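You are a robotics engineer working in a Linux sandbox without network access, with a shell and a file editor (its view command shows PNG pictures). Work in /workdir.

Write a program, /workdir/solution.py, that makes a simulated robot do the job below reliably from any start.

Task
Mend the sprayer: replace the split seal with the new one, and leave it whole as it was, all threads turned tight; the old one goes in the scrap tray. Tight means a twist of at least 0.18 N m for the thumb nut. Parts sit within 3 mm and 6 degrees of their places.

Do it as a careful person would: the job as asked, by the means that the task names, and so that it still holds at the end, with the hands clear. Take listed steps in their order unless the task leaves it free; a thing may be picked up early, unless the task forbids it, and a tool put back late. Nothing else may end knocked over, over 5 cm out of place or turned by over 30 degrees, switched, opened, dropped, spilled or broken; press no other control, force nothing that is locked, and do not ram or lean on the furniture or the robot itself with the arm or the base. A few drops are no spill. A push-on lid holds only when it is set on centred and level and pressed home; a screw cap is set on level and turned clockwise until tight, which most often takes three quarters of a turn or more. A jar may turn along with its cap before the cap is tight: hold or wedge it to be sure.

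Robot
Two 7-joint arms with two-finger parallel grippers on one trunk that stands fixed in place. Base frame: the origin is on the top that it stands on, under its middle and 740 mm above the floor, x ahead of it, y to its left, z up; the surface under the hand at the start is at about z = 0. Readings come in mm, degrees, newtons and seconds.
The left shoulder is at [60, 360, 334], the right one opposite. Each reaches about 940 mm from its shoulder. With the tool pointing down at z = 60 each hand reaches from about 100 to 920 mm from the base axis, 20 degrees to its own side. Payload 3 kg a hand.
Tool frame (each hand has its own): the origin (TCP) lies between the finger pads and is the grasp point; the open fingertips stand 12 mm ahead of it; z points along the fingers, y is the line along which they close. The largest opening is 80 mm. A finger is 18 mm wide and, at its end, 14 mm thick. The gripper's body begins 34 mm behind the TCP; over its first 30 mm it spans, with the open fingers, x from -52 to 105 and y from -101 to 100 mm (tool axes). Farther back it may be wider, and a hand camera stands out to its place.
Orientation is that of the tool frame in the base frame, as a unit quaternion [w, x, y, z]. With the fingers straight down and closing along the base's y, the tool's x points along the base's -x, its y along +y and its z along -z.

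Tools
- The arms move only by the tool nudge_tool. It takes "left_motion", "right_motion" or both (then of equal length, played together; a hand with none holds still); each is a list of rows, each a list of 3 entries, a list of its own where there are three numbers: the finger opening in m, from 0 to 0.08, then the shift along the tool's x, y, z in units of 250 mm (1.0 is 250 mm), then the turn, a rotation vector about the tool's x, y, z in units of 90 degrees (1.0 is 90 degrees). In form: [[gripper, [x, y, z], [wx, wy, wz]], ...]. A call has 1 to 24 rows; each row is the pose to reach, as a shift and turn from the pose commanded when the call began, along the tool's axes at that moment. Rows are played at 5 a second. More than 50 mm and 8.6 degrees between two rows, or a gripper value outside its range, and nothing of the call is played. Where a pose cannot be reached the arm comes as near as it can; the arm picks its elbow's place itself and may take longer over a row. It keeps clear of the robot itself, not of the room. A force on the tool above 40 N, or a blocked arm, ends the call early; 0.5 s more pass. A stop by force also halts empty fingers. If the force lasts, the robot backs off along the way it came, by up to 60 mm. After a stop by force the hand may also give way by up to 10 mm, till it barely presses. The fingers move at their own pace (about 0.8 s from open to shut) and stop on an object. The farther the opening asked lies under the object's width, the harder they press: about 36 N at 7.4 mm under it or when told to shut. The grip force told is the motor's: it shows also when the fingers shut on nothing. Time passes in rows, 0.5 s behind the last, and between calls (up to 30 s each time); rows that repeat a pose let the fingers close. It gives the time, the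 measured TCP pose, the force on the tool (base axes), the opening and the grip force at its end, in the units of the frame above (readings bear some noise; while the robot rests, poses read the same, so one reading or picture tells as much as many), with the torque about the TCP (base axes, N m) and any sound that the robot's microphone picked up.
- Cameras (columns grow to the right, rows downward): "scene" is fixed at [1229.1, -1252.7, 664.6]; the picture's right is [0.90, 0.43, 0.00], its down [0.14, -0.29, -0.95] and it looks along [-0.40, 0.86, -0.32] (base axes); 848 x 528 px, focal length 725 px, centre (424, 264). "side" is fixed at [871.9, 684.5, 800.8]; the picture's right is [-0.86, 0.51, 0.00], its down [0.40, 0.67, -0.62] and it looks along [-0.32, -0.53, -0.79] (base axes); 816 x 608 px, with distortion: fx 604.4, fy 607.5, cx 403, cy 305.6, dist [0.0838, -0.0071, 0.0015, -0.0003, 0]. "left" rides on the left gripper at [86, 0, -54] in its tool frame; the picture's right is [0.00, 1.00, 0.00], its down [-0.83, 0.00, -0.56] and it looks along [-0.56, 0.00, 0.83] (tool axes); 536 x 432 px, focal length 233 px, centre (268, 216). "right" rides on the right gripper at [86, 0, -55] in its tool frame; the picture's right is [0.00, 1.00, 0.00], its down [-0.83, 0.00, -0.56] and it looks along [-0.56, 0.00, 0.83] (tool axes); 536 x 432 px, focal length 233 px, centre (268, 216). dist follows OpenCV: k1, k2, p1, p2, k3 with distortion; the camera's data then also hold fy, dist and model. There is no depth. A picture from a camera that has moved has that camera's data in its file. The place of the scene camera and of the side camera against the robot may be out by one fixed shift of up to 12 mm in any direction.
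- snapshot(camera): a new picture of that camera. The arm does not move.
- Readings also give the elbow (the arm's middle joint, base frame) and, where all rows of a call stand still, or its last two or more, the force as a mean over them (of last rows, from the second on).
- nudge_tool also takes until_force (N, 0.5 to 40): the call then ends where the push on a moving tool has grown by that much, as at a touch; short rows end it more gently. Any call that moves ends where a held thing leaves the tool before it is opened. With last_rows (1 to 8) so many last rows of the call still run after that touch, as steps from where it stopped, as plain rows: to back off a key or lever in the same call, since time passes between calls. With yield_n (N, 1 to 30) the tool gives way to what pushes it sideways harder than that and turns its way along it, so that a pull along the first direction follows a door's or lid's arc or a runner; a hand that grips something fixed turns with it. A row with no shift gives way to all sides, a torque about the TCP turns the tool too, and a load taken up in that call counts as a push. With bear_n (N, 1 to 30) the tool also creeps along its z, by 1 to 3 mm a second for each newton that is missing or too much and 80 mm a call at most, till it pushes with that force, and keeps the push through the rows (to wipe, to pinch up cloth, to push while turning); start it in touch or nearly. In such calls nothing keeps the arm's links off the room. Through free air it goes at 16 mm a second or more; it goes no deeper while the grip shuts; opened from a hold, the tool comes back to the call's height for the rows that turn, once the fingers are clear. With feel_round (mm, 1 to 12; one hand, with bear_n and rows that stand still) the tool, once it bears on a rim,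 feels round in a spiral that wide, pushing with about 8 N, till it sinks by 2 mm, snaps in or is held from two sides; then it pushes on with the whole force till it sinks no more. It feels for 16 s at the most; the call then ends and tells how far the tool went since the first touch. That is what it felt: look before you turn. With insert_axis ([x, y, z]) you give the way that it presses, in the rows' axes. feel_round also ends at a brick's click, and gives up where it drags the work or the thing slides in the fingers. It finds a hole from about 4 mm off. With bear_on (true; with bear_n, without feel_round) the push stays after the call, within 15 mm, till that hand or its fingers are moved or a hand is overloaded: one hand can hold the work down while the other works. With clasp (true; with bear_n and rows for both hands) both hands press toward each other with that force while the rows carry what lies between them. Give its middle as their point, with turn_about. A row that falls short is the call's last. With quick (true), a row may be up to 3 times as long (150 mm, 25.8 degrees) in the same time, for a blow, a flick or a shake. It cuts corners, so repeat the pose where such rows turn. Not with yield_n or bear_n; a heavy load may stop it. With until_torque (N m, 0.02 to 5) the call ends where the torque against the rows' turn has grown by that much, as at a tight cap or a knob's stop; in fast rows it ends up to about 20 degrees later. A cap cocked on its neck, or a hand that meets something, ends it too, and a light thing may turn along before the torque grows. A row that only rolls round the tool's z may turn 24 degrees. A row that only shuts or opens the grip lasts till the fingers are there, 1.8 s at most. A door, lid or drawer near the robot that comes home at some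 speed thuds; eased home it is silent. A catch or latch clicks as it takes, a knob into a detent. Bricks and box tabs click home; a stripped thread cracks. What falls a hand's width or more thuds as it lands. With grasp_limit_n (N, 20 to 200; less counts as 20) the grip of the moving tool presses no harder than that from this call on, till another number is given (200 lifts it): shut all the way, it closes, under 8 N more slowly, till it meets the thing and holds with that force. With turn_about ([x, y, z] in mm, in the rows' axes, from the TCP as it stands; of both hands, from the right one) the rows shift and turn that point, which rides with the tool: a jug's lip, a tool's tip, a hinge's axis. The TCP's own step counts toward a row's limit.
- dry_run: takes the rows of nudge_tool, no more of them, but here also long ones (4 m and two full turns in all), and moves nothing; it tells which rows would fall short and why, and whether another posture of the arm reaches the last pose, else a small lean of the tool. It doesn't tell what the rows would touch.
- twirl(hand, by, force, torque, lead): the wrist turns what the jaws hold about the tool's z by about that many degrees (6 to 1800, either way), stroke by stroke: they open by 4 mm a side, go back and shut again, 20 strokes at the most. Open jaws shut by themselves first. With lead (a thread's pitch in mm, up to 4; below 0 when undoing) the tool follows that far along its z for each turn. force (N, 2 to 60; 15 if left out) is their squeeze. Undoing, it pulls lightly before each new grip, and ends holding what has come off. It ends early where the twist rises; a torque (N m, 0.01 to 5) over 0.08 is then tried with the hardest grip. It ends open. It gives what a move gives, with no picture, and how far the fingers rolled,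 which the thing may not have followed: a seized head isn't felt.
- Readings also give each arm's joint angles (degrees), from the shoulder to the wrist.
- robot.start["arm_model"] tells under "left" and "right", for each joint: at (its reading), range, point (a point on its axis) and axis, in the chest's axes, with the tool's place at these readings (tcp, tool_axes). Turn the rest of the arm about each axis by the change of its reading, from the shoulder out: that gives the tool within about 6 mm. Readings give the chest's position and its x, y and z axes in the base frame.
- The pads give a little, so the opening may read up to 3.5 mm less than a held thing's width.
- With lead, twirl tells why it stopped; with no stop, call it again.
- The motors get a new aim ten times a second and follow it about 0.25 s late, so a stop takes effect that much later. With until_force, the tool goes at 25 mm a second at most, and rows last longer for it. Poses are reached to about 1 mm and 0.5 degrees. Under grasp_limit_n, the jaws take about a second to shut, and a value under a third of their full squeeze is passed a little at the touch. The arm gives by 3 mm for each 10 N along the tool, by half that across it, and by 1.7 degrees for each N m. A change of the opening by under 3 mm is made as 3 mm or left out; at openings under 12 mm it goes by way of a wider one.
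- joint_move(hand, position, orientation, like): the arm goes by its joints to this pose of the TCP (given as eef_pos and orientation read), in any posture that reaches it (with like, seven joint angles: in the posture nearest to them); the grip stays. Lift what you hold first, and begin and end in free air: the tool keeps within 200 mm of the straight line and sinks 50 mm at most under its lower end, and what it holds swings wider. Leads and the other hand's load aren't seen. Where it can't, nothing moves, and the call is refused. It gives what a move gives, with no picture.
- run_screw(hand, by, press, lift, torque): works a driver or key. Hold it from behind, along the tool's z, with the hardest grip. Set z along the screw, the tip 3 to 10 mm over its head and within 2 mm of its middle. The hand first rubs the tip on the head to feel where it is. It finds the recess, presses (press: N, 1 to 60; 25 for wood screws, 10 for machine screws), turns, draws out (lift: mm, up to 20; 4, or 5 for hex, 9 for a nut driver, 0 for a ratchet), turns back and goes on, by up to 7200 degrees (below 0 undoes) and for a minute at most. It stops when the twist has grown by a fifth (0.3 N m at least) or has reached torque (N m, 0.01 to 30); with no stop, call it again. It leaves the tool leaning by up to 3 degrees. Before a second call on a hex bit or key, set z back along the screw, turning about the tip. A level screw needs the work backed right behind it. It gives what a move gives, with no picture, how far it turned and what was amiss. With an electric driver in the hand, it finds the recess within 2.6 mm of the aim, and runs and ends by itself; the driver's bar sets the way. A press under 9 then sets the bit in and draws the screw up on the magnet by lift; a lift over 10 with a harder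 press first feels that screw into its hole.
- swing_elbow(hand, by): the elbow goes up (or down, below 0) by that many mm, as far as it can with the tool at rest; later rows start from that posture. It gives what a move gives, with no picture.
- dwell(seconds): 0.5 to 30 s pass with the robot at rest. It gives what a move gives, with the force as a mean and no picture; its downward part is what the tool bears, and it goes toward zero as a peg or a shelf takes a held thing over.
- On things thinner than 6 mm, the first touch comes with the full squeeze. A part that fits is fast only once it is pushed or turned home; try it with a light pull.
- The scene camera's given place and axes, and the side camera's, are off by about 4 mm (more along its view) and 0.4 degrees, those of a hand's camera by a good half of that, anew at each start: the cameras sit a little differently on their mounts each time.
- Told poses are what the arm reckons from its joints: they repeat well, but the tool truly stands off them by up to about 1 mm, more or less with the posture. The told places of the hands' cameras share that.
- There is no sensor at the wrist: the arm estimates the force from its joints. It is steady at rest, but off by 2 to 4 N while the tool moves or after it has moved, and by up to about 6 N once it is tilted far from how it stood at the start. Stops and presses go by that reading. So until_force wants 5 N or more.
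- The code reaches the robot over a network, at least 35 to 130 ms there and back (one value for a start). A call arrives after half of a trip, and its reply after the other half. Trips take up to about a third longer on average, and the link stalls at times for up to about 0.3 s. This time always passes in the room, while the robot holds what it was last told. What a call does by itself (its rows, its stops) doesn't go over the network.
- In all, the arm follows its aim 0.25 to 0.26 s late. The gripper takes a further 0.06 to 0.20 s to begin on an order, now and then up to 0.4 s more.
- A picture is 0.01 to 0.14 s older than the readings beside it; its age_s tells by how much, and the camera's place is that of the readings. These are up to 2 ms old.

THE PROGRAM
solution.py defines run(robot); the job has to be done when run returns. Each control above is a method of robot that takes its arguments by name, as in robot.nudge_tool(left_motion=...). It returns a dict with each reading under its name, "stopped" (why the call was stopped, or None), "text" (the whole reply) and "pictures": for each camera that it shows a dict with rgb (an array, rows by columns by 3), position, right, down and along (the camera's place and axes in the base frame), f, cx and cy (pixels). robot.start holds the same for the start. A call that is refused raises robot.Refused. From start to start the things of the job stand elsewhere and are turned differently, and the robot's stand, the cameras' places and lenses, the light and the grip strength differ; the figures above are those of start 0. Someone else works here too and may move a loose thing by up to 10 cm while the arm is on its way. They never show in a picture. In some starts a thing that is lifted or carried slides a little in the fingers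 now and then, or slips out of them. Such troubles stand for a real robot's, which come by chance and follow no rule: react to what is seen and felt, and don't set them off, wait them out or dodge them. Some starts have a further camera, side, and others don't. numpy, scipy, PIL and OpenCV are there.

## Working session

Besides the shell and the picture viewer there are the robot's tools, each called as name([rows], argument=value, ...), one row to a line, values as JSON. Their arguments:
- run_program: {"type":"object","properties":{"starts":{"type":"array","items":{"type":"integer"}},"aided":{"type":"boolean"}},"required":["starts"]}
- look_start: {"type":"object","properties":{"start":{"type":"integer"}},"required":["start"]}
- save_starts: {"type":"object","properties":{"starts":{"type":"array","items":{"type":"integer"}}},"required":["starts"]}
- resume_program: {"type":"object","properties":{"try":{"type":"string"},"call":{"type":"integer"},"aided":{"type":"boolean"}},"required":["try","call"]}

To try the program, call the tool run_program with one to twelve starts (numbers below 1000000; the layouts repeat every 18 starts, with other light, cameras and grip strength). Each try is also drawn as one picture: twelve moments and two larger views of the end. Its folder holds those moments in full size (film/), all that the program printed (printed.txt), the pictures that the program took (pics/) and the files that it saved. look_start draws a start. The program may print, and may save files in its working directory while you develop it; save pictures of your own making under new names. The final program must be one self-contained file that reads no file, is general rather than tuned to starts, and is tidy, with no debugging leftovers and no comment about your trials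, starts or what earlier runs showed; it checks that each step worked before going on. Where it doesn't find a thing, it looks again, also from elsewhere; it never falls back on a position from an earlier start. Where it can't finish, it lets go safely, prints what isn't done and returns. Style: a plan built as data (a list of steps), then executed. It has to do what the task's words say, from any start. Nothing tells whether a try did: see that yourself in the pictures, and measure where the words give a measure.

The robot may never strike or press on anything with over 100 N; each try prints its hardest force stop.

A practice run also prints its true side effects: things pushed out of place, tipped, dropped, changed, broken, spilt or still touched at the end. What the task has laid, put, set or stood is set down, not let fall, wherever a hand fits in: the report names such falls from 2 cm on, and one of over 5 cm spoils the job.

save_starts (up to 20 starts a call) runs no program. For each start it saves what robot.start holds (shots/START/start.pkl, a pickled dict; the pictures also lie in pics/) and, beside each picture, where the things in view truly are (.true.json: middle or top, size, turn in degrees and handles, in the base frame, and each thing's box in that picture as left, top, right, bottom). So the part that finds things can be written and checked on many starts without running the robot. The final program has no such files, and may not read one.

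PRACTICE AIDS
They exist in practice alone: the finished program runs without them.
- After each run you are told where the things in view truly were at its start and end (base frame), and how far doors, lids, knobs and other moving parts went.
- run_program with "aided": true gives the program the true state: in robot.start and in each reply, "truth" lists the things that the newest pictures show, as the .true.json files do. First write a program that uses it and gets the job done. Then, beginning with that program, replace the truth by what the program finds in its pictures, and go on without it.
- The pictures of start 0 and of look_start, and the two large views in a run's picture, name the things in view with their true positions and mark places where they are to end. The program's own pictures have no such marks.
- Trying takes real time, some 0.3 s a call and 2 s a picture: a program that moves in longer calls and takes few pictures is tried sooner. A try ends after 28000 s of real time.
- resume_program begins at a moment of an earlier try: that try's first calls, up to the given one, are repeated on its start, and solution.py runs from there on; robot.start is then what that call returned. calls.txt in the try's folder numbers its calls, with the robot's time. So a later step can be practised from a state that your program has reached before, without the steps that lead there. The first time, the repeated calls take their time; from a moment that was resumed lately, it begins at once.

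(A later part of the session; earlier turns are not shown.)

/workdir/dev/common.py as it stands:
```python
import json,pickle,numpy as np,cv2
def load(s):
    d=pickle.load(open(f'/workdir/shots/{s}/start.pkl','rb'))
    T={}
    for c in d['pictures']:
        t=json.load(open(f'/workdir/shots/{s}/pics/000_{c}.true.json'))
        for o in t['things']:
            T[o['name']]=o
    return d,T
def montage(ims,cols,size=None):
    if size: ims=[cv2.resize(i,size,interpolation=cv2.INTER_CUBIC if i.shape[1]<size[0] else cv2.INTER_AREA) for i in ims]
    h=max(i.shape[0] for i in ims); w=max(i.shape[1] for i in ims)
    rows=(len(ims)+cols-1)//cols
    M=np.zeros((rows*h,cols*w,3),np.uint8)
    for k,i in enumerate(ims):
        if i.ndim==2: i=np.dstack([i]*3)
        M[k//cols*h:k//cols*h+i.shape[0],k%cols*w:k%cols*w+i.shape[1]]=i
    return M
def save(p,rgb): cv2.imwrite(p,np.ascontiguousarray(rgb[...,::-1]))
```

```bash
cd /workdir; sed -n 1,420p dev/part_b.py
```

```text
# ---------------------------------------------------------------- an arm

TRAVEL = 165.0   # height of the TCP at which a hand and its load clear the sprayer's head
LOW = 70.0       # and at which they clear what lies on the table
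SURVEY = 330.0   # height of the TCP for an overview, and out of the way
MEETING = 260.0  # and at which the hands meet, lying level
LOWEST = 92.5    # height of the TCP over the stem at which the palm just clears its tip
PLAY = 18.0      # how much wider than a part the fingers open for it
TOUCH = 6.0      # N
PITCHES = (0, -15, 15, -25, 30, 45)  # at which the hand's body still clears the top that a part lies on


class Mishap(Exception):
    """A step went wrong in a way that looking and trying again may mend."""

    def __init__(self, message, cost=1):
        super().__init__(message)
        self.cost = cost  # how many of a step's attempts it uses up


class Arm:
    """One arm. Its yaw is counted through, as the wrist winds."""

    def __init__(self, robot, side, loose):
        self.robot, self.side = robot, side
        self.loose = loose  # where it notes the parts that it lets go of
        self.outward = 1 if side == "left" else -1
        self.camera_error = np.zeros(6)
        self.part = None  # what it holds,
        self.span = 0.0   # how wide that is between the fingers,
        self.load = None  # and its pose in the tool's frame
        self.read(robot.start)
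        self.aim = self.tool
        self.opening = min(self.width, 80.0)

    def read(self, reply):
        quaternion = np.roll(reply[self.side + "_orientation"], -1)
        self.tool = Pose(np.array(reply[self.side + "_eef_pos"], float), Rotation.from_quat(quaternion).as_matrix())
        self.width, self.squeeze = reply[self.side + "_gripper_width"], reply[self.side + "_gripper_force"]
        yaw, *lean = attitude_of(self.tool.axes)
        wound = self.outward * (reply[self.side + "_joint angles"][6] - 30)
        self.yaw = wound + (yaw - wound + 180) % 360 - 180
        self.pitch, self.roll = 5 * np.round(np.divide(lean, 5))

    def call(self, control, **arguments):
        """Run a control of the robot; returns why it was stopped, if it was."""
        try:
            reply = getattr(self.robot, control)(**arguments)
        except self.robot.Refused as refusal:
            self.aim = self.tool
            raise Mishap(f"the robot refused: {refusal}") from refusal
        self.read(reply)
        stopped = reply["stopped"] or ""
        if stopped or control != "nudge_tool":
            self.aim = self.tool
        if self.part and ("left the tool" in stopped or self.squeeze < 1.5 or self.width < 4):
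            part, self.part, self.aim = self.part, None, self.tool
            self.loose[part] = Pose(at_height(self.tool.place, 0))
            raise Mishap(f"the {part.name} slipped out of the fingers")
        return stopped

    def grips(self, part, span):
        return self.squeeze > 1.5 and span - part.give - 3 < self.width < span + 3

    def rows(self, path):
        """The rows that lead from the present aim through poses given as place, yaw, pitch and roll."""
        rows, last = [], np.zeros(3)
        for pose in path:
            twist = turn_between(self.aim.axes, pointing_down(*pose[3:]))
            if np.linalg.norm(twist - last) > 180:  # past half a turn: count on the same way round
                twist *= 1 - 360 / np.linalg.norm(twist)
            rows.append([self.opening / 1000, (self.aim.own(pose[:3]) / 250).tolist(), (twist / 90).tolist()])
            last = twist
        return rows

    @property
    def stance(self):
        return np.r_[self.aim.place, self.yaw, self.pitch, self.roll]

    def move(self, place=None, yaw=None, pitch=None, roll=None, opening=None, pace=40.0, rest=0, **options):
        """Go straight to a pose. With until_force, returns False if a touch ended the move."""
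        if opening is not None:
            self.opening = min(opening, 80.0)
        start = self.stance
        goal = np.r_[start[:3] if place is None else place,
                     [old if new is None else new for old, new in zip(start[3:], (yaw, pitch, roll))]]
        count = int(max(np.linalg.norm((goal - start)[:3]) / pace, np.linalg.norm((goal - start)[3:]) / 7.5)) + 1
        path = list(np.linspace(start, goal, count + 1)[1:]) + [goal] * rest
        for stretch in (path[first:first + 22] for first in range(0, len(path), 22)):
            rows = self.rows(stretch)
            self.aim = Pose(stretch[-1][:3], pointing_down(*stretch[-1][3:]))
            stopped = self.call("nudge_tool", **{self.side + "_motion": rows}, **options)
            if stopped and "until_force" in options:
                return False
            shift, twist = self.tool.place - self.aim.place, turn_between(self.aim.axes, self.tool.axes)
            if stopped or np.linalg.norm(shift) > 6 or np.linalg.norm(twist) > 4:
                self.aim = self.tool
                raise Mishap(f"the {self.side} hand did not get where it was sent")
            # The arm follows its aim with a little stick and slip; the readings keep the aim from drifting.
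            self.aim = Pose(self.aim.place + 0.35 * shift, self.aim.axes @ turn(0.35 * twist))
        return True

    def back_out(self, by, **options):
        self.move(self.aim.place - by * pointing_down(*self.stance[3:])[:, 2], **options)

    def rise(self, z, **options):
        if self.aim.place[2] < z - 2:
            self.move(at_height(self.aim.place, z), **options)

    def serves(self, place):
        """Whether the hand gets to the place with ease, and a little beyond it to look."""
        return apart(place, (5, 360 * self.outward)) < 770 and place[1] * self.outward > -200

    def can_reach(self, place, yaw, pitch):
        over = np.r_[place[:2], TRAVEL, yaw, pitch, 0]
        path = np.r_[np.linspace(self.stance, over, 12), np.linspace(over, np.r_[place, over[3:]], 4)]
        return "every row is in reach" in self.robot.dry_run(**{self.side + "_motion": self.rows(path)})["text"]

    def look(self):
        picture = self.robot.snapshot(camera=self.side)["pictures"][self.side]
        return View(picture, self.tool, self.width, self.camera_error)

    def close_on(self, part, span, seen):
        """Shut the fingers on the part and take note of how it lies between them."""
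        self.move(opening=span - 7.5 if part.give else 0, rest=2, grasp_limit_n=22 if part.give else 32)
        if not self.grips(part, span):
            self.move(rest=4)  # the fingers may be slow to start
        if not self.grips(part, span):
            self.move(opening=span + PLAY, rest=1)
            raise Mishap(f"the fingers missed the {part.name}")
        self.loose.pop(part, None)
        along = self.tool.axes.T @ seen.axes[:, 2]
        axes = turn([0, np.degrees(np.arctan2(along[0], along[2])), 0])  # the fingers have squared it to their faces
        middle = self.tool.own(seen.carry(part.height / 2 * UP)) * [1, 0, 1]
        self.part, self.span, self.load = part, span, Pose(middle - part.height / 2 * axes[:, 2], axes, GOOD)

    def check_load(self, view):
        """See how the held part lies in the fingers, as it may have slid or turned there."""
        part, across = self.part, self.tool.axes[:, 1]
        squash = np.eye(3) - np.outer(across, across) * bool(part.give) * max(0, 1 - (self.width + 0.7) / self.span)
        seen = fit([view], part.shape, Pose(self.held.place, squash @ self.held.axes), (1.5, 1.5, 0))
        slid = fit([view], part.shape, seen, (2.5, 2.5, 3))
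        if abs(slid.place[2] - seen.place[2]) > 1.3 and slid.quality > seen.quality:
            seen = slid
        turned = fit([view], part.shape, slid, (2, 2, 2), tilt=8)
        if turned.quality > seen.quality + 0.05:
            seen = turned
        rivals = [fit([view], part.shape, turned_over(part, seen), (1, 1, 1))] if part.sided else []
        if seen.quality < CLEAR:
            for pitch in np.arange(0, 360, 22.5) if part.sided else np.arange(90, 270, 22.5):
                axes = squash @ self.tool.axes @ turn([0, pitch, 0])
                guess = Pose(self.tool.carry(7 * UP) - part.height / 2 * axes[:, 2], axes)
                rivals.append(fit([view], part.shape, guess, (4, 4, 5), tilt=0 if pitch == 180 else 8))
        seen = best_of([seen] + rivals, -1)
        self.load.quality = seen.quality
        if seen.quality > FAINT:
            axes = self.tool.axes.T @ np.linalg.inv(squash) @ seen.axes
            self.load = Pose(self.tool.own(seen.place), axes, seen.quality)

    @property
    def held(self):
        """The held part's pose in the base frame."""
        return Pose(self.tool.carry(self.load.place), self.tool.axes @ self.load.axes)

    @property
    def holds_square(self):
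        """Whether the load is known to lie well in the fingers and in line with them, either way up."""
        if self.load.quality <= FAINT or abs(self.load.place[0]) > 7 or not self.grips(self.part, self.span):
            return False
        return self.load.tilt < 5 or (self.load.tilt > 175 and self.span == self.part.width
                                      and abs(self.load.place[2] - self.part.grip) < 6)

    @property
    def holds_upright(self):
        return self.holds_square and self.load.tilt > 90

    def bring(self, foot, **options):
        """Move so that the held part's foot comes to this place."""
        return self.move(foot - pointing_down(*self.stance[3:]) @ self.load.place, **options)

    def hover(self, place, gap, **options):
        """Move so that the load is over the place, and it or the fingertips this far above it."""
        under = footing(self.part, self.held)
        under[2] = min(under[2], self.tool.carry(np.array([[-9, 0, 12], [9, 0, 12]]))[:, 2].min())
        return self.move(self.tool.place + place + gap * UP - under, **options)

    def release(self):
        self.loose[self.part], self.part = self.held, None
        self.move(opening=self.span + PLAY, rest=1)


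# ---------------------------------------------------------------- grasps

def clearance(points, tool, opening):
    """The least distance of the points from the hand, as it comes in along its fingers."""
    local = tool.own(points)
    local[:, 1] = np.abs(local[:, 1])
    boxes = np.array([[[-9, opening / 2, -300], [9, opening / 2 + 14, 12]],  # finger
                      [[-11, 0, -300], [11, opening / 2 + 26, -14]],         # its root
                      [[-24, -101, -300], [24, 101, -34]],                   # palm
                      [[-52, -20, -300], [0, 20, -34]],                      # block on the palm
                      [[70, -17, -300], [105, 17, -38]],                     # camera
                      [[0, -17, -300], [105, 17, -70]],                      # its stalk
                      [[-55, -55, -300], [55, 55, -100]]])                   # wrist
    outside = np.maximum(boxes[:, :1] - local, local - boxes[:, 1:])
    return (np.linalg.norm(np.maximum(outside, 0), axis=2) + np.minimum(outside.max(2), 0)).min()


def bedded(part, seen, obstacles):
    """The sighting, lifted a little if it has sunk into the top that the part lies on."""
    foot = footing(part, seen)
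    close = np.linalg.norm((obstacles - foot)[:, :2], axis=1) < part.radius + 25
    top = obstacles[close & (obstacles[:, 2] < foot[2] + 4), 2].max(initial=0)
    return replace(seen, place=seen.place + np.clip(top - foot[2], 0, 4) * UP)


def grasp_point(part, seen, yaw, pitch):
    """Where the TCP goes to take a part that lies like this, and how wide the part is there."""
    if pointing_down(yaw, pitch)[:, 2] @ seen.axes[:, 2] < -0.99:
        place, span = seen.carry(part.grip * UP), part.width
    else:
        place, span = seen.carry(part.shape.drums[0][2] / 2 * UP) + 4 * UP, 2 * part.radius
    fingertips = 12 * np.cos(np.radians(pitch)) + 11 * abs(np.sin(np.radians(pitch)))
    return at_height(place, max(place[2], footing(part, seen)[2] + fingertips + 2)), span


def levelling(part, axis):
    """The pitch at which to let go of a part whose axis lies so in the tool, and how ill it then lands."""
    def cost(pitch):
        tilt = np.degrees(np.arccos(np.clip(pointing_down(0, pitch)[2] @ axis, -1, 1)))
        lean = min(tilt, 180 - tilt)
        return lean / 20 + max(0, lean - 35) / 3 + 4 * (part.sided and tilt > 90) + abs(pitch) / 100

    pitch = min(range(min(PITCHES), max(PITCHES) + 1, 5), key=cost)
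    return pitch, cost(pitch)


def grasps(arm, part, seen, obstacles, failed):
    """Yaws and pitches at which to take the part, the best first."""
    obstacles = obstacles[(obstacles[:, 2] > footing(part, seen)[2] + 4)
                          & (np.linalg.norm(obstacles - seen.place, axis=1) < 320)]

    def merit(attitude):
        place, span = grasp_point(part, seen, *attitude)
        tool = Pose(place, pointing_down(*attitude))
        room = clearance(np.vstack([obstacles, place - 100 * UP]), tool, span + PLAY)
        axis = tool.axes.T @ seen.axes[:, 2]
        failures = sum(abs(attitude[0] - yaw) < 25 and attitude[1] == pitch for yaw, pitch in failed)
        return (min(3 * room, room, 8) - 40 * abs(axis[1]) - levelling(part, axis)[1] - 4 * failures
                - abs(attitude[0]) / 90 - abs(attitude[1]) / 15 - 3 * (abs(axis[0]) > 0.08))

    yaws = -arm.outward * np.arange(-45, 226, 10)
    return sorted(((yaw, pitch) for yaw in np.r_[0, yaws] for pitch in PITCHES), key=merit, reverse=True)


def slab(pose, size, spacing=8.0):
    """Points all over a rectangle."""
    x, y = np.meshgrid(*(np.linspace(-s / 2, s / 2, int(s / spacing) + 1) for s in size))
    return pose.carry(np.c_[x.ravel(), y.ravel(), np.zeros(x.size)])


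# ---------------------------------------------------------------- the job

TIGHT, FIRM = 0.2, 0.3       # N m on the thumb nut: what it must bear, and the most that it is given
STROKE, STROKES = 150.0, 16  # turn of the wrist on the thumb nut between two grips; how many at most

LOOKOUTS = {"right": [(470, -20), (470, -300), (400, -160), (560, -160), (470, 170), (470, -450)],
            "left": [(470, 330), (470, 480), (400, 400), (560, 400), (470, 180)]}
CALIBRATION_VIEWS = [(70, 0, 0), (35, 75, 0), (35, -75, 0), (0, 0, 0), (20, 0, 60), (20, 0, 120)]
PARKING = [(-15, 48), (-15, -48), (75, -48), (75, 48), (105, 0), (30, 0), (-105, 62), (-105, -62)]
SEARCH = [(x, y) for x in (370, 510, 650) for y in range(-540, 541, 135)]
FEELERS = [(0, 0), (1.3, 0), (-1.3, 0), (0, 1.3), (0, -1.3), (2, 2), (-2, -2), (2, -2), (-2, 2)]


def within_reach(place):
    """The nearest place from which a hand can look without nearing the leaflet or stretching."""
    return np.clip(place[:2], (370, -560), (660, 560))


class Job:
    """What is known of the table, and the steps of the plan."""

    def __init__(self, robot):
        self.head = [SEAT, OLD_SEAL, DIFFUSER, BUMPER, FACE, NUT]  # what sits on the stem
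        self.loose = {}    # the parts that lie about, each with its pose as last known
        self.stem = None   # where the stem's axis meets the table
        self.valve = None  # axes of the valve, x along its handle
        self.board = self.tray = None
        self.blocked = []  # places where something else stands in the way
        self.failed = []   # the grasps that were tried since one last held
        self.right, self.left = Arm(robot, "right", self.loose), Arm(robot, "left", self.loose)

    def obstacles(self, but=None):
        """Points on all that a hand must keep clear of."""
        valve = Pose(self.stem, self.valve)
        points = [valve.carry(circle(19, z, 12)) for z in (50, 62)]
        points += [rims(part, Pose(at_height(self.stem, part.seat))) for part in self.head]
        points += [valve.carry(circle(STEM_RADIUS, z, 4)) for z in np.linspace(80, STEM_TIP, 6)]
        for middle, size in (((0, 0, 40), (44, 64)), ((75, 0, 40), (130, 28)), ((75, 0, 62), (130, 12)),
                             ((20, 0, PLATE_TOP), PLATE_SIZE)):
            points.append(slab(Pose(valve.carry(np.array(middle)), self.valve), size, 6.0))
        points += [rims(part, pose) for part, pose in self.loose.items() if part is not but]
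        points += [place + circle(8, 0, 6) for place in self.blocked]
        points += [slab(self.board, BOARD_SIZE), self.tray.carry(rectangle(TRAY_SIZE, 0, 6.0)[0])]
        points.append(slab(Pose(np.array([270, 0, 135]), turn([0, 63, 0])), (300, 640), 12.0))  # the leaflet's room
        return np.vstack(points)

    # -- getting about

    def other(self, arm):
        return self.left if arm is self.right else self.right

    def arm_for(self, place, arm):
        """This arm if it serves the place, else the other."""
        return arm if arm.serves(place) or not self.other(arm).serves(place) else self.other(arm)

    def stand_by(self, arm):
        place = np.array([470, 480 * arm.outward, SURVEY])
        if np.linalg.norm(arm.aim.place - place) > 20:
            arm.rise(TRAVEL)
            arm.move(place, 0, 0, 0)

    def travel(self, arm, place, yaw=0.0, pitch=0.0, **options):
        self.stand_by(self.other(arm))
        arm.rise(TRAVEL)
        arm.move(place, yaw, pitch, 0, **options)

    def carry(self, arm, place, yaw=0.0):
        """Take the load towards the place, low and round the valve where it goes along the handle."""
        across = self.valve[:, 1] * -np.sign(self.valve[0, 1])
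        way = [at_height(self.stem + 95 * across, TRAVEL),
               at_height(self.stem + 70 * across + 170 * self.valve[:, 0], LOW)]
        start, end = (np.array([arm.aim.place, place]) - self.stem) @ self.valve[:, 0]
        if arm is self.left or arm.pitch or arm.roll or min(start, end) > 20 or max(start, end) < 200:
            self.travel(arm, at_height(place, TRAVEL), yaw)
        elif start < end:
            arm.rise(TRAVEL)
            for spot in way:
                arm.move(spot)
            arm.move(at_height(place, LOW), yaw)
        else:
            for spot in way[::-1]:
                arm.move(spot, yaw)

    def lookouts(self, arm):
        """Overviews of the arm's side of the table, one after the other."""
        for spot in LOOKOUTS[arm.side]:
            self.travel(arm, at_height(spot, SURVEY))
            yield arm.look()

    def view_of(self, arm, place, back=25.0, aside=0.0, yaw=0.0):
        """A picture from the travelling height, with the camera drawn back towards the place."""
        self.travel(arm, at_height(place, TRAVEL) + turn([0, 0, yaw]) @ [back, aside, 0], yaw, rest=1)
        return arm.look()

    # -- finding things

    def find_sprayer(self):
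        for view in self.lookouts(self.right):
            if self.spot_head(view, view.eye + [140, 0, 0], 330):
                return self.calibrate(self.right)
        raise Mishap("the sprayer is not to be seen")

    def spot_head(self, view, near, reach):
        """Search the picture for the sprayer's head as it should now be."""
        key = max(self.head, key=lambda part: part.radius)
        found = candidates(view, key, at_height(near, key.seat), reach, [np.eye(3)], 5)
        head = best_of(fit([view], head_shape(self.head), Pose(at_height(s.place, 0)), (2, 2, 0)) for s in found)
        plate = head and find_rectangle(view, PLATE_SIZE, "bluish", at_height(head.place, PLATE_TOP), 35, 0.3)
        if plate:
            self.stem = head.place
            self.valve = plate.axes @ turn([0, 0, 180 * (plate.own(head.place)[0] > 0)])
        return bool(plate)

    def calibrate(self, arm):
        """Learn how the hand's camera sits on its mount, from the head seen from several sides."""
        self.find_stem(arm)
        views = [self.view_of(arm, self.stem, back, aside, -arm.outward * yaw) for back, aside, yaw in CALIBRATION_VIEWS]
        for spread in ((4, 4, 2), (1, 1, 1)):
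            seen = [fit([view], head_shape(self.head), Pose(self.stem), spread) for view in views]
            clear = [k for k, s in enumerate(seen) if s.quality > FAINT]
            if len(clear) < len(views) - 1:
                raise Mishap("the sprayer's head did not show from all sides")
            arm.camera_error[:] = camera_error([views[k] for k in clear], [seen[k] for k in clear])
            self.stem = fit(views, head_shape(self.head), Pose(self.stem), (3, 3, 0)).place

    def find_stem(self, arm, yaw=0.0):
        """Look closely at the stem, following the valve if it has moved; returns the picture."""
        for back in (25, 50, 5, 70):
            view = self.view_of(arm, self.stem, back, yaw=yaw)
            head = fit([view], head_shape(self.head), Pose(self.stem), (3, 3, 0))
            if head.quality > GOOD - 0.05:
                if NUT not in self.head:
                    head = fit([view], stem_shape(self.head), head, (0.4, 0.4, 0))
                self.stem = head.place
                return view
            self.spot_head(view, self.stem, 140)
        raise Mishap("the sprayer's head does not look as it should")

    def find_board(self):
        for view in self.lookouts(self.right):
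            seal = spot_part(view, NEW_SEAL, at_height(view.eye + [140, 0, 0], BOARD_TOP), 330)
            board = seal and find_rectangle(view, BOARD_SIZE, "white", at_height(seal.place, BOARD_TOP), 220)
            if board and abs(board.place[1] - view.eye[1]) < 200:
                self.loose[NEW_SEAL], self.board = seal, board
                self.blocked.append(at_height(seal.place, 2 * BOARD_TOP))  # the seal's stand
                return
        raise Mishap("the board with the new seal is not to be seen")

    def find_tray(self):
        for view in self.lookouts(self.left):
            tray = find_rectangle(view, TRAY_SIZE, "orange", at_height(view.eye + [140, 0, 0], TRAY_RIM), 260)
            if tray:
                self.tray = tray
                return
        raise Mishap("the scrap tray is not to be seen")

    def follow_tray(self):
```

```bash
cd /workdir; sed -n 420,800p dev/part_b.py
```

```text
    def follow_tray(self):
        """Stand over the tray, wherever it is now; returns the picture."""
        for _ in range(3):
            last = self.tray
            view = self.view_of(self.left, last.place, 10)
            tray = find_rectangle(view, TRAY_SIZE, "orange", last.place, 130)
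            if tray is None:
                self.find_tray()
                continue
            self.tray = tray
            if apart(last.place, tray.place) < 30:
                return view
        raise Mishap("the scrap tray does not stay in view")

    def seen_on_stem(self, views, part):
        """The part's pose if it is anywhere on the stem, else None."""
        stem = Shape(()) if part is NUT else stem_shape(self.head + [part])
        found = [fit(views, part.shape, Pose(at_height(self.stem, z)), (1, 1, 2.5), around=stem)
                 for z in np.arange(part.seat, STEM_TIP + 3, 6)]
        return best_of(s for s in found if shows_colour(views[0], part, s) and apart(s.place, self.stem) < 4)

    def spottings(self, arm, part):
        """Where pictures seem to show the part, round its last place first and then all over the table."""
        def askew(arm, view, spot):
            yield arm, view, spot_part(view, part, spot, 150, True)
            if apart(spot, self.stem) < 110:
                for z in (40, self.head[-1].seat + self.head[-1].height, STEM_TIP - 6):
                    yield arm, view, spot_part(view, part, at_height(self.stem, z), 45, True)

        last, taken = self.loose[part].place, []
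        for spot in [last] + sorted(SEARCH, key=lambda spot: apart(spot, last)):
            spot = at_height(within_reach(spot), TRAY_FLOOR)
            arm = self.arm_for(spot, arm)
            taken.append((arm, self.view_of(arm, spot), spot))
            yield arm, taken[-1][1], spot_part(taken[-1][1], part, spot, 150)
            if len(taken) == 1:
                yield from askew(*taken[0])
        for picture in taken[1:]:
            yield from askew(*picture)

    def locate(self, arm, part):
        """Search for a loose part; returns an arm that serves it, its pose and pictures of it."""
        if apart(self.loose[part].place, self.stem) < 180:
            views = [self.view_of(arm, self.stem, back) for back in (60, 10)]
            seen = self.seen_on_stem(views, part)
            if seen:
                return arm, seen, views
        found = []
        for arm, view, spotted in (s for s in self.spottings(arm, part) if s[2]):
            place = within_reach(spotted.place)
            taker = self.arm_for(place, arm)
            views = [view if taker is arm and apart(place, view.tool.place) < 45 else self.view_of(taker, place),
                     self.view_of(taker, place, 55, np.copysign(50, place[1] - self.stem[1]))]
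            seen = make_out(views, part, spotted)
            if seen:
                found.append((taker, seen, views))
                if seen.quality > CLEAR or (seen.tilt in (0, 180) and footing(part, seen)[2] < 12):
                    del found[:-1]
                    break
        if not found:
            raise Mishap(f"the {part.name} is not to be seen", 4)
        arm, self.loose[part], views = max(found, key=lambda finding: finding[1].quality)
        return arm, self.loose[part], views

    # -- taking parts

    def fetch(self, arm, part):
        """Get the part into a hand, upright and square in the fingers; returns the arm that has it."""
        for _ in range(5):
            arm = next((a for a in (self.right, self.left) if a.part), None) or self.take(arm, part)
            if arm.holds_upright:
                return arm
            if arm.holds_square:
                self.hand_over(arm)
            else:
                self.park(arm)
        raise Mishap(f"the {part.name} does not come to lie well in the fingers")

    def take(self, arm, part):
        """Take the part as it lies, with this arm if it can; returns the arm that has it."""
        if part in self.head:
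            views = [self.find_stem(arm)]
            seen = Pose(at_height(self.stem, part.seat))
        else:
            arm, seen, views = self.locate(arm, part)
        if apart(seen.place, self.stem) < 5 and seen.tilt < 90:
            self.take_off_stem(arm, part, seen)
        else:
            self.pick_up(arm, part, seen, views)
        return arm

    def take_off_stem(self, arm, part, seen):
        place = at_height(seen.place, max(seen.place[2] + part.grip, LOWEST))
        self.travel(arm, at_height(place, TRAVEL), opening=part.width + PLAY)
        seen = self.reach_round(arm, part, seen, place, Shape(()) if part is NUT else stem_shape([part]))
        if part is NUT:
            self.unscrew(arm)
            seen = Pose(arm.tool.place - part.grip * UP)
        arm.close_on(part, part.width, seen)
        self.head = [p for p in self.head if p is not part]
        arm.bring(at_height(arm.held.place, max(STEM_TIP, arm.held.place[2]) + 6), pace=6)

    def unscrew(self, arm):
        for force in (20, 20, 30, 40):
            stopped = arm.call("twirl", hand=arm.side, by=-900, force=force, lead=-STEM_PITCH)
            if "come off" in stopped:
                return
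            arm.move(at_height(self.stem, arm.aim.place[2]), opening=NUT.width + PLAY)
        raise Mishap("the thumb nut does not come off")

    def pick_up(self, arm, part, seen, views):
        obstacles = self.obstacles(part)
        for _ in range(3):
            planned = bedded(part, seen, obstacles)
            self.poise(arm, part, planned, obstacles)
            views = views + [arm.look()]
            seen = make_out(views, part, planned) or planned
            if abs(seen.axes[:, 2] @ planned.axes[:, 2]) > 0.93:
                break
        self.confirm(views[-1], part, seen, Shape(()))
        self.failed.append((arm.yaw, arm.pitch))
        seen = bedded(part, seen, obstacles)
        place, span = grasp_point(part, seen, arm.yaw, arm.pitch)
        arm.close_on(part, span, self.reach_round(arm, part, seen, place, Shape(())))
        self.failed.clear()
        arm.back_out(35, pace=15)
        arm.check_load(arm.look())

    def poise(self, arm, part, seen, obstacles):
        """Choose a grasp, and bring the open hand in line for it a little short of the part."""
        for yaw, pitch in grasps(arm, part, seen, obstacles, self.failed)[:40]:
            place, span = grasp_point(part, seen, yaw, pitch)
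            if arm.can_reach(place, yaw, pitch):
                short = place - 32 * pointing_down(yaw, pitch)[:, 2]
                self.travel(arm, at_height(short, max(TRAVEL, short[2])), yaw, pitch, opening=span + PLAY)
                arm.move(short + 30 * UP)
                return self.approach(arm, part, short, pace=10)
        raise Mishap(f"the {part.name} lies out of reach")

    def approach(self, arm, part, place, pace):
        if not arm.move(place, pace=pace, rest=1, until_force=TOUCH) and np.linalg.norm(arm.tool.place - place) > 5:
            raise Mishap(f"something is in the hand's way at the {part.name}")

    def confirm(self, view, part, seen, around):
        """The part's pose in a picture from close by, where it must still be."""
        near = fit([view], part.shape, seen, (2, 2, 0), around=around)
        if near.quality < (FAINT if shows_colour(view, part, near) else CLEAR):
            raise Mishap(f"the {part.name} is no longer where it was")
        return near

    def reach_round(self, arm, part, seen, place, around):
        """Bring the open fingers round the part; returns its pose as seen from there."""
        arm.move(place - 22 * pointing_down(arm.yaw, arm.pitch)[:, 2], pace=20)
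        self.approach(arm, part, place, pace=3)
        near = self.confirm(arm.look(), part, seen, around)
        if apart(near.place, seen.place) > 2.5:
            arm.move(arm.aim.place + near.place - seen.place, pace=4)
        return near

    def hand_over(self, giver):
        """Pass the load to the other hand, face to face, which turns it over."""
        part, taker = giver.part, self.other(giver)
        meeting = np.array([np.clip(self.stem[0] - 100, 430, 520), 0, MEETING])
        self.travel(giver, meeting + (0, 60 * giver.outward, 0))
        giver.move(meeting, roll=90 * giver.outward)
        giver.check_load(giver.look())
        if not giver.holds_square:
            raise Mishap(f"the {part.name} has shifted in the fingers")
        seen = giver.held if giver.load.tilt < 90 else turned_over(part, giver.held)
        place = seen.carry(part.grip * UP)
        taker.move(place + (0, 150 * taker.outward, 0), -90 * taker.outward, -90, opening=part.width + PLAY)
        taker.move(place + (0, 25 * taker.outward, 0), pace=25)
        self.approach(taker, part, place, pace=4)
        giver.move()
        taker.close_on(part, part.width, replace(seen, axes=taker.tool.axes @ turn([180, 0, 0])))
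        giver.release()
        del self.loose[part]
        giver.back_out(60, pace=15)
        self.travel(taker, meeting + (0, 60 * taker.outward, 0))
        taker.check_load(taker.look())

    # -- putting parts

    def set_down(self, arm, place):
        """Lower the held part onto the surface at this place until it bears, and let go."""
        part = arm.part
        self.carry(arm, place)
        arm.move(pitch=levelling(part, arm.load.axes[:, 2])[0])
        arm.hover(place, 35)
        arm.check_load(arm.look())
        clear = arm.hover(place, 7 if arm.load.quality > GOOD else 18, pace=5, until_force=TOUCH)
        if not clear or arm.hover(place, -11, pace=2, until_force=TOUCH):
            self.blocked.append(place + 20 * UP)
            raise Mishap(f"there is no room for the {part.name} where it was to lie")
        arm.release()
        arm.back_out(35)

    def park(self, arm):
        """Lay the held part down where there is room, on the board if the arm gets there."""
        table = [np.array([x, y, 0.0]) for x in (440, 520, 600) for y in range(-520, 521, 40)]
        spots = [self.board.carry(at_height(spot, 0)) for spot in PARKING]
        spots += sorted(table, key=lambda spot: apart(spot, arm.aim.place))
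        obstacles = self.obstacles()

        def room(spot):
            higher = obstacles[obstacles[:, 2] > spot[2] + 3]
            gaps = np.linalg.norm((higher - spot)[:, :2], axis=1) - 70 * (higher[:, 2] > 45)
            return min(gaps.min(), 55)

        pitch = levelling(arm.part, arm.load.axes[:, 2])[0]
        for spot in sorted(spots, key=room, reverse=True):
            if arm.serves(spot) and arm.can_reach(spot + 10 * UP, 0, pitch):
                return self.set_down(arm, spot)
        raise Mishap(f"there is no place for the {arm.part.name} within reach")

    def lay_aside(self, part):
        """Take the part off the stem and see that it lies apart from it."""
        for _ in range(3):
            if part in self.head or self.right.part:
                self.park(self.fetch(self.right, part))
            arm, seen, _ = self.locate(self.right, part)
            if footing(part, seen)[2] < 30 and apart(seen.place, self.stem) > 120:
                return
            self.park(self.take(arm, part))
        raise Mishap(f"the {part.name} does not stay where it is laid")

    def scrap(self, part):
        arm = self.fetch(self.left, part)
        if arm is self.right:
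            self.hand_over(arm)
        self.follow_tray()
        self.set_down(self.left, at_height(self.tray.place, TRAY_FLOOR))
        seen = spot_part(self.follow_tray(), part, at_height(self.tray.place, TRAY_FLOOR), 100)
        if not seen or np.any(np.abs(self.tray.own(seen.place)[:2]) > np.divide(TRAY_SIZE, 2) - 15):
            raise Mishap(f"the {part.name} does not lie in the tray")

    def bring_over_stem(self, part, wound):
        """Hold the part just over the stem's tip, its hole in line with it; returns the arm that does."""
        arm = self.fetch(self.right, part)
        yaw = self.wound_back(arm) if wound else 0.0
        self.carry(arm, self.stem, yaw)
        arm.check_load(self.find_stem(arm, yaw))
        if not arm.holds_upright:
            raise Mishap(f"the {part.name} has shifted in the fingers")
        arm.bring(at_height(self.stem, STEM_TIP + 14))
        arm.bring(at_height(self.stem, STEM_TIP + 5), pace=5)
        return arm

    def put_on(self, part):
        arm = self.bring_over_stem(part, False)
        for shift in FEELERS:
            axis = self.stem + at_height(shift, 0)
            arm.bring(at_height(axis, STEM_TIP + 3), pace=5)
            arm.bring(at_height(axis, STEM_TIP - 9), pace=1.5, until_force=9)
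            if arm.held.place[2] < STEM_TIP - 5:
                break
            arm.bring(at_height(arm.held.place, STEM_TIP + 3), pace=5)
        else:
            self.park(arm)
            raise Mishap(f"the {part.name} does not go onto the stem")
        seat = max(part.seat + 0.5, LOWEST + 0.5 - arm.load.place[2])
        for force in (10, 12, 15):
            if arm.bring(at_height(arm.held.place, seat), pace=3, until_force=force) or arm.held.place[2] < seat + 2:
                break
        arm.release()
        self.check_seat(arm, part)

    def check_seat(self, arm, part):
        views = [self.view_of(arm, self.stem, back, yaw=arm.yaw) for back in (0, 60)]
        seen = self.seen_on_stem(views, part)
        if not seen or not -4 < seen.place[2] - part.seat < 2:
            raise Mishap(f"the {part.name} does not sit in its place")
        self.head.append(part)
        del self.loose[part]

    def wound_back(self, arm):
        """The yaw from which the wrist has a whole stroke to go, clockwise."""
        return 180.0 if arm is self.right else 30.0

    def screw_on(self, part):
        arm = self.bring_over_stem(part, True)
        arm.bring(at_height(self.stem, STEM_TIP + 2), pace=3)
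        still = {arm.side + "_motion": [[0, [0, 0, 0], [0, 0, 0]]] * 3}
        if "sank" not in arm.call("nudge_tool", **still, bear_n=7, feel_round=3):
            arm.aim = arm.tool
            self.park(arm)
            raise Mishap("the thumb nut does not find the stem")
        self.loose[part], arm.part = arm.held, None
        for strokes in range(STROKES):
            if self.turn_nut(arm, STROKE, TIGHT):
                if strokes < 4:
                    raise Mishap("the thumb nut jams on its thread")
                self.turn_nut(arm, 45, FIRM)
                if self.turn_nut(arm, 45, TIGHT):
                    return self.check_seat(arm, part)
        raise Mishap("the thumb nut does not come tight")

    def turn_nut(self, arm, by, torque):
        """One stroke on the nut, then the wrist goes back; returns whether the torque was reached."""
        stopped = arm.call("twirl", hand=arm.side, by=by, force=20, lead=STEM_PITCH, torque=torque)
        if arm.width < NUT.width:
            raise Mishap("the thumb nut is gone from the stem")
        arm.move(opening=NUT.width + PLAY)
        arm.move(at_height(self.stem, max(arm.aim.place[2], NUT.seat + NUT.grip)), self.wound_back(arm))
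        return "rose to the torque" in stopped

    # -- between and after the steps

    def recover(self):
        """After a mishap, draw the hands back."""
        for arm in (self.right, self.left):
            if not arm.part:
                with suppress(Mishap):
                    arm.move(opening=max(arm.opening, arm.span + PLAY))
        for arm in (self.right, self.left):
            try:
                if arm.aim.place[2] < TRAVEL - 10 or arm.pitch or arm.roll:
                    arm.back_out(30, pace=10)
                    arm.rise(TRAVEL)
            except Mishap:
                arm.move(at_height(arm.aim.place, max(arm.aim.place[2], TRAVEL)), pitch=0, roll=0)

    def withdraw(self):
        for arm in (self.right, self.left):
            if arm.part:
                self.park(arm)
        for arm in (self.right, self.left):
            self.stand_by(arm)


# ---------------------------------------------------------------- the plan

PLAN = [
    ("find the sprayer", Job.find_sprayer),
    ("find the board and the new seal", Job.find_board),
    ("find the scrap tray", Job.find_tray),
    ("ready the left hand's camera", lambda job: job.calibrate(job.left)),
    ("unscrew the thumb nut", Job.lay_aside, NUT),
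    ("take off the spray face", Job.lay_aside, FACE),
    ("take off the bumper", Job.lay_aside, BUMPER),
    ("take off the diffuser", Job.lay_aside, DIFFUSER),
    ("put the split seal in the scrap tray", Job.scrap, OLD_SEAL),
    ("put on the new seal", Job.put_on, NEW_SEAL),
    ("put on the diffuser", Job.put_on, DIFFUSER),
    ("put on the bumper", Job.put_on, BUMPER),
    ("put on the spray face", Job.put_on, FACE),
    ("screw the thumb nut tight", Job.screw_on, NUT),
]
ATTEMPTS = 10


def attempt(job, title, action, *arguments):
    """Do one step, trying again after a mishap; returns whether it was done."""
    used = 0
    while used < ATTEMPTS:
        try:
            if used:
                job.recover()
            action(job, *arguments)
            return True
        except Mishap as mishap:
            print(f"{title}: {mishap}")
            used += mishap.cost
    return False


def run(robot):
    job = Job(robot)
    left_to_do = list(PLAN)
    while left_to_do and attempt(job, *left_to_do[0]):
        left_to_do.pop(0)
    attempt(job, "take the hands away", Job.withdraw)
    if left_to_do:
        print("Not done: " + "; ".join(step[0] for step in left_to_do) + ".")
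    else:
        print("Done: the sprayer has its new seal, the thumb nut is tight, the old seal is in the tray.")
```

```bash
cd /workdir; cat dev/rl.py dev/debug.py dev/chaos.py dev/toss.py; ls; ls -d */ | head; ls runs 2>/dev/null | tail -20
```

```text
# reload the views of a debug run
import sys,re,glob,json,cv2,numpy as np
sys.path.insert(0,'/workdir/dev')
from common import *
import importlib.util
def lib():
    src=open('/workdir/dev/part_a.py').read()+open('/workdir/dev/part_b.py').read()
    import types
    m=types.ModuleType('sol'); sys.modules['sol']=m; exec(compile(src,'sol','exec'),m.__dict__); return m
S=lib()
np.set_printoptions(suppress=True,linewidth=200,precision=2)
def looks(run):
    fs=sorted(f for f in glob.glob(f'/workdir/runs/{run}/pics/*.png') if not f.split('/')[-1].startswith('000_'))
    out={}
    for l in open(f'/workdir/runs/{run}/log.txt'):
        m=re.match(r'\s+look (\d+) (\w+) tcp (\[.*?\]) yaw (\S+) pitch (\S+) w (\S+) err (\[.*\])',l)
        if m: out[int(m[1])]=dict(side=m[2],tcp=eval(m[3]),att=(float(m[4]),float(m[5])),w=float(m[6]),err=np.array(eval(m[7])))
        m=re.match(r'\s+look (\d+) (\w+) tcp (\[.*?\]) att (\[.*?\]) w (\S+) err (\[.*\])',l)
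        if m: out[int(m[1])]=dict(side=m[2],tcp=eval(m[3]),att=eval(m[4]),w=float(m[5]),err=np.array(eval(m[6])))
    off=len(fs)-len(out)
    for k in out: out[k]['file']=fs[k-1+max(off,0)]
    return out
def view(run,n,err=None,L=None):
    d=(L or looks(run))[n]; f=d['file']
    p=json.load(open(f[:-4]+'.json')); p['rgb']=np.ascontiguousarray(cv2.imread(f)[...,::-1])
    v=S.View(p,S.Pose(np.array(d['tcp']),S.pointing_down(*d['att'])),d['w'],d['err'] if err is None else err); v.rgb=p['rgb']; v.side=d['side']
    return v
def draw(v,shape,pose,Sc=4,half=70,around=None):
    P,_=S.outline(shape,pose.own(v.eye),around or S.Shape(())); P=pose.carry(P); P=P[~v.behind_fingers(P)]
    px=v.project(P)
    c=px.mean(0).astype(int); M=np.float32([[Sc,0,Sc*(half-c[0])],[0,Sc,Sc*(half-c[1])]])
    im=cv2.warpAffine(v.rgb,M,(2*half*Sc,2*half*Sc),flags=cv2.INTER_CUBIC)
    for p in px:
        q=Sc*(p+half-c); cv2.circle(im,(int(round(q[0])),int(round(q[1]))),1,(0,255,0),-1)
    return im


# ================= development only =================
np.set_printoptions(suppress=True, linewidth=200, precision=1)
import builtins, sys as _sys, time as _time
_log = open('log.txt', 'w')
def _say(*a):
    builtins.print(*a, file=_log, flush=True)
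def print(*a):
    builtins.print(*a); _say('##', *a)
_call = Arm.call
def _call2(self, control, **kw):
    aim = self.aim
    rob = self.robot
    class Spy:
        Refused = rob.Refused
        def __getattr__(s, name):
            def f(**k):
                r = getattr(rob, name)(**k); h = self.side
                _say(f"{r['time_s']:6.1f} {h[0]} {name[:5]} aim {aim.place} {np.round(attitude_of(aim.axes)).astype(int)} err {np.array(r[h+'_eef_pos'])-aim.place} w {r[h+'_gripper_width']}/{r[h+'_gripper_force']} F {np.array(r[h+'_wrist_force'])} q {np.array(r[h+'_joint angles'])[[0,2,6]].astype(int)} {r.get('fingers rolled','')} {(r['stopped'] or '').replace('stopped in row','row').replace(' ('+h+' hand)','')[:60]}")
                return r
            return f
    self.robot = Spy()
    try: return _call(self, control, **kw)
    finally: self.robot = rob
Arm.call = _call2
def _p(s): return 'None' if s is None else f"{s.place} tilt {s.tilt:.0f} q {s.quality:.2f} e {s.evidence:.0f}"
_fit = fit
def fit(views, shape, guess, spread, tilt=0.0, around=Shape(())):
    r = _fit(views, shape, guess, spread, tilt, around)
    f = _sys._getframe(1)
    while f.f_code.co_name.startswith('<') or f.f_code.co_name == 'best_of': f = f.f_back
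    if f.f_code.co_name not in ('settle', 'seen_on_stem', 'check_load'):
        _say(f"      fit {f.f_code.co_name} n{len(views)} r{shape.drums[0][0]} {guess.place} -> {_p(r)}")
    return r
def _wrap(f, show):
    def g(*a, **k):
        t = _time.process_time(); r = f(*a, **k); _say(f"      {f.__name__} {show(r, *a, **k)} ({_time.process_time()-t:.1f}s)"); return r
    return g
find_rectangle = _wrap(find_rectangle, lambda r, *a: f"{a[2]} {_p(r)}")
camera_error = _wrap(camera_error, lambda r, *a: np.round(r, 2).tolist())
spot_part = _wrap(spot_part, lambda r, v, part, near, reach, askew=False: f"{part.name} near {near} askew {askew}: {_p(r)}")
make_out = _wrap(make_out, lambda r, v, part, s: f"{part.name}: {_p(r)} axis {r and r.axes[:,2]}")
grasps = _wrap(grasps, lambda r, arm, part, seen, obs, failed: [(int(y), p, round(clearance(obs[obs[:,2]>footing(part, seen)[2]+4], Pose(grasp_point(part, seen, y, p)[0], pointing_down(y, p)), grasp_point(part, seen, y, p)[1]+PLAY))) for y, p in r[:3]])
Job.seen_on_stem = _wrap(Job.seen_on_stem, lambda r, job, v, part: f"{part.name}: {_p(r)}")
Arm.can_reach = _wrap(Arm.can_reach, lambda r, arm, *a: f"{a} {r}")
Arm.check_load = _wrap(Arm.check_load, lambda r, arm, v: f"{_p(arm.load)} square {arm.holds_square}")
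Job.hand_over = _wrap(Job.hand_over, lambda r, *a: 'done')
_look = Arm.look
_n = [0]
def _look2(self):
    v = _look(self); _n[0] += 1
    _say(f"      look {_n[0]} {self.side} tcp {self.tool.place.tolist()} att {np.round(attitude_of(self.tool.axes),2).tolist()} w {self.width} err {np.round(self.camera_error,3).tolist()}")
    return v
Arm.look = _look2
_attempt = attempt
def attempt(job, title, *a):
    _say('=====', title)
    return _attempt(job, title, *a)

# ---- chaos: lets go of the load in mid-carry now and then
import random as _random
_NAMES = {'split seal':'split seal','new seal':'new seal','diffuser':'brass diffuser','bumper':'rubber bumper','spray face':'spray face','thumb nut':'thumb nut'}
_state = dict(drops=0, rng=None, watch=None, last={})
CHAOS_P, CHAOS_MAX = 0.22, 7
class _Chaos:
    def __init__(s, rob): s.rob = rob; s.Refused = rob.Refused; s.start = rob.start; s.job = None
    def __getattr__(s, name):
        def f(**k):
            st = _state
            if name == 'nudge_tool' and not any(o in k for o in ('until_force', 'bear_n', 'grasp_limit_n')):
                for arm in (s.job.right, s.job.left):
                    rows = k.get(arm.side + '_motion')
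                    if rows and arm.part and not s.job.other(arm).part and len(rows) > 1 and st['drops'] < CHAOS_MAX and st['last'].get(arm.part.name, 0) < 2 and st['rng'].random() < CHAOS_P:
                        cut = st['rng'].randrange(len(rows))
                        for r in rows[cut:]: r[0] = min(0.08, (arm.width + 8) / 1000)
                        rows += [rows[-1]] * min(2, 24 - len(rows))
                        st['drops'] += 1; st['watch'] = _NAMES[arm.part.name]; st['last'][arm.part.name] = st['last'].get(arm.part.name, 0) + 1
                        print(f"  [drop {arm.part.name} row {cut}/{len(rows)} from {arm.tool.place.round()} to {arm.aim.place.round()}]")
            r = getattr(s.rob, name)(**k)
            if name == 'snapshot' and st['watch']:
                for t in r.get('truth', []):
                    if t['name'] == st['watch']: _say('      TRUE', t['name'], t['centre'], 'tilt', t['tilt'])
            return r
        return f
_run = run
_Job_init = Job.__init__
def _init(self, robot):
    robot.job = self; _Job_init(self, robot)
Job.__init__ = _init
def run(robot):
    _state['rng'] = _random.Random(int(sum(robot.start['right_eef_pos']) * 10) + int(np.asarray(robot.start['pictures']['right']['rgb']).sum()) % 1000)
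    _run(_Chaos(robot))

# ---- toss: each part is once let fall from a leaning hand somewhere on the table
CHAOS_P = 0
_park = Job.park; _tossed = set()
def _park2(self, arm):
    part = arm.part
    if part in _tossed: return _park(self, arm)
    _tossed.add(part); rng = _state['rng']
    for _ in range(40):
        place = np.array([rng.uniform(470, 580), self.stem[1] + rng.uniform(-380, 200), 150])
        yaw, roll = rng.uniform(0, 90), 0
        pitch = rng.choice([55, 65, 75, 85])
        if apart(place, self.stem) > 130 and arm.can_reach(place - 20 * UP, yaw + 90 * (pitch > 0), pitch): break
    else: return _park(self, arm)
    self.travel(arm, at_height(place, 270)); arm.move(yaw=yaw + 90 * (pitch > 0), pitch=pitch); arm.move(at_height(place, 135))
    print(f'  [toss {part.name} at {place.round()} pitch {pitch}]'); _state['watch'] = _NAMES[part.name]
    arm.move(opening=arm.span + PLAY, rest=2)
Job.park = _park2
_fetch = Job.fetch
def _fetch2(self, arm, part):
    _state['watch'] = _NAMES[part.name]; return _fetch(self, arm, part)
Job.fetch = _fetch2
__pycache__
dev
out
pics
runs
shots
solution.py
start0
__pycache__/
dev/
out/
pics/
runs/
shots/
start0/
019_start33
019_start34
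019_start35
020_start32
021_start30
021_start31
022_start0
022_start1
022_start2
023_start0
024_start0
024_start1
024_start3
024_start4
025_start5
025_start6
025_start7
026_start7
026_start8
026_start9
```

```bash
cd /workdir/runs; for r in 026_start7 026_start8 026_start9; do echo "== $r"; cat $r/printed.txt | cut -c1-160; done; grep -n "missed the thumb" -B22 026_start7/log.txt | cut -c1-200 | head -60
```

```text
== 026_start7
  [toss thumb nut at [ 523. -175.  150.] pitch 85]
unscrew the thumb nut: the thumb nut slipped out of the fingers
take off the spray face: the right hand did not get where it was sent
  [toss bumper at [ 497. -289.  150.] pitch 65]
take off the bumper: the bumper slipped out of the fingers
take off the diffuser: the right hand did not get where it was sent
screw the thumb nut tight: the fingers missed the thumb nut
screw the thumb nut tight: the thumb nut is no longer where it was
Done: the sprayer has its new seal, the thumb nut is tight, the old seal is in the tray.
== 026_start8
  [toss thumb nut at [ 515. -215.  150.] pitch 55]
unscrew the thumb nut: the thumb nut slipped out of the fingers
  [toss spray face at [ 472. -166.  150.] pitch 75]
take off the spray face: the spray face slipped out of the fingers
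take off the spray face: the spray face is not to be seen
  [toss bumper at [ 571. -226.  150.] pitch 65]
take off the bumper: the bumper slipped out of the fingers
  [toss diffuser at [ 525. -138.  150.] pitch 75]
take off the diffuser: the diffuser slipped out of the fingers
put on the diffuser: something is in the hand's way at the diffuser
put on the diffuser: the diffuser slipped out of the fingers
put on the spray face: the spray face slipped out of the fingers
put on the spray face: the spray face is no longer where it was
put on the spray face: the spray face is no longer where it was
put on the spray face: the spray face is no longer where it was
put on the spray face: the spray face is no longer where it was
put on the spray face: the spray face is no longer where it was
put on the spray face: the spray face is no longer where it was
put on the spray face: the spray face is no longer where it was
put on the spray face: the spray face is no longer where it was
put on the spray face: the spray face is no longer where it was
Not done: put on the spray face; screw the thumb nut tight.
== 026_start9
  [toss thumb nut at [ 473. -108.  150.] pitch 85]
unscrew the thumb nut: the thumb nut slipped out of the fingers
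  [toss spray face at [ 489. -204.  150.] pitch 85]
take off the spray face: the spray face slipped out of the fingers
  [toss bumper at [480. -51. 150.] pitch 55]
take off the bumper: the bumper slipped out of the fingers
  [toss diffuser at [ 498. -205.  150.] pitch 85]
take off the diffuser: the diffuser slipped out of the fingers
put on the diffuser: the diffuser is no longer where it was
screw the thumb nut tight: the thumb nut has shifted in the fingers
Done: the sprayer has its new seal, the thumb nut is tight, the old seal is in the tray.
534-      spot_part thumb nut near [370.   35.9   4. ] askew True: [338.   34.9  16.4] tilt 87 q 0.71 e 19 (9.5s)
535- 583.1 r nudge aim [425.  -15.1 165. ] [0 0 0] err [0.3 0.1 0.5] w 37.1/0.0 F [0.6 1.  1.7] q [ 0 42 51]  
536-      TRUE thumb nut [339.0, 43.0, 13.0] tilt 96
537-      look 86 right tcp [425.3, -15.0, 165.5] att [0.11, 0.23, -0.0] w 37.1 err [0.759, -0.545, 0.831, -0.126, 0.003, 0.062]
538-      make_out thumb nut: [341.4  50.   14.2] tilt 95 q 0.73 e 60 axis [-0.2 -1.  -0.1] (2.1s)
539-      grasps [(25, 45, -5), (15, 45, -3), (195, -15, -3)] (0.5s)
540-      can_reach (array([340. ,  42.8,  19.6]), np.int64(25), 45) True (0.0s)
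541- 587.9 r nudge aim [360.5  52.4 165. ] [25 45  0] err [ 0.6  0.1 -0.3] w 44.2/0.1 F [-0.3  0.4 -0.2] q [ 8 45 34]  
542- 589.1 r nudge aim [360.5  52.4  72.2] [25 45  0] err [0.4 0.3 0.1] w 44.2/0.1 F [-0.7  2.5  0. ] q [11 41 34]  
543- 591.1 r nudge aim [360.5  52.4  42.2] [25 45  0] err [ 0.2  0.1 -0. ] w 44.2/0.1 F [0.2 2.1 1.2] q [13 39 34]  
544-      TRUE thumb nut [339.0, 43.0, 13.0] tilt 96
545-      look 87 right tcp [360.7, 52.5, 42.2] att [24.86, 44.86, -0.14] w 44.2 err [0.759, -0.545, 0.831, -0.126, 0.003, 0.062]
546-      make_out thumb nut: [341.4  50.1  13.9] tilt 96 q 0.76 e 102 axis [-0.2 -1.  -0.1] (2.3s)
547-      fit confirm n1 r13.1 [341.4  50.1  13.9] -> [341.6  50.4  13.9] tilt 96 q 0.86 e 45
548- 594.3 r nudge aim [354.1  49.5  35.2] [25 45  0] err [ 0.2 -0.2  0.6] w 44.2/0.1 F [-0.7  2.   0.5] q [13 39 34]  
549- 596.7 r nudge aim [340.   43.   19.6] [25 45  0] err [0.3 0.1 0.3] w 44.2/0.1 F [-0.5  2.7  0. ] q [13 38 34]  
550-      TRUE thumb nut [339.0, 43.0, 13.0] tilt 96
551-      look 88 right tcp [340.3, 43.1, 19.9] att [24.79, 45.29, -0.07] w 44.2 err [0.759, -0.545, 0.831, -0.126, 0.003, 0.062]
552-      fit confirm n1 r13.1 [341.4  50.1  15.8] -> [341.6  50.1  15.8] tilt 96 q 0.44 e 4
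553- 598.9 r nudge aim [340.1  43.   19.7] [25 45  0] err [-0.1  0.7  0.3] w 14.7/28.0 F [-2.   2.9  6.1] q [13 38 34]  
554- 600.4 r nudge aim [340.1  43.2  19.8] [25 45  0] err [0.4 0.4 0.2] w 14.7/28.3 F [-1.7  3.3  5.8] q [13 38 34]  
555- 602.6 r nudge aim [340.2  43.4  19.9] [25 45  0] err [-0.2 -0.2 -0.8] w 43.8/0.1 F [-0.7  1.9 -0.6] q [13 38 34]  
556:## screw the thumb nut tight: the fingers missed the thumb nut
```

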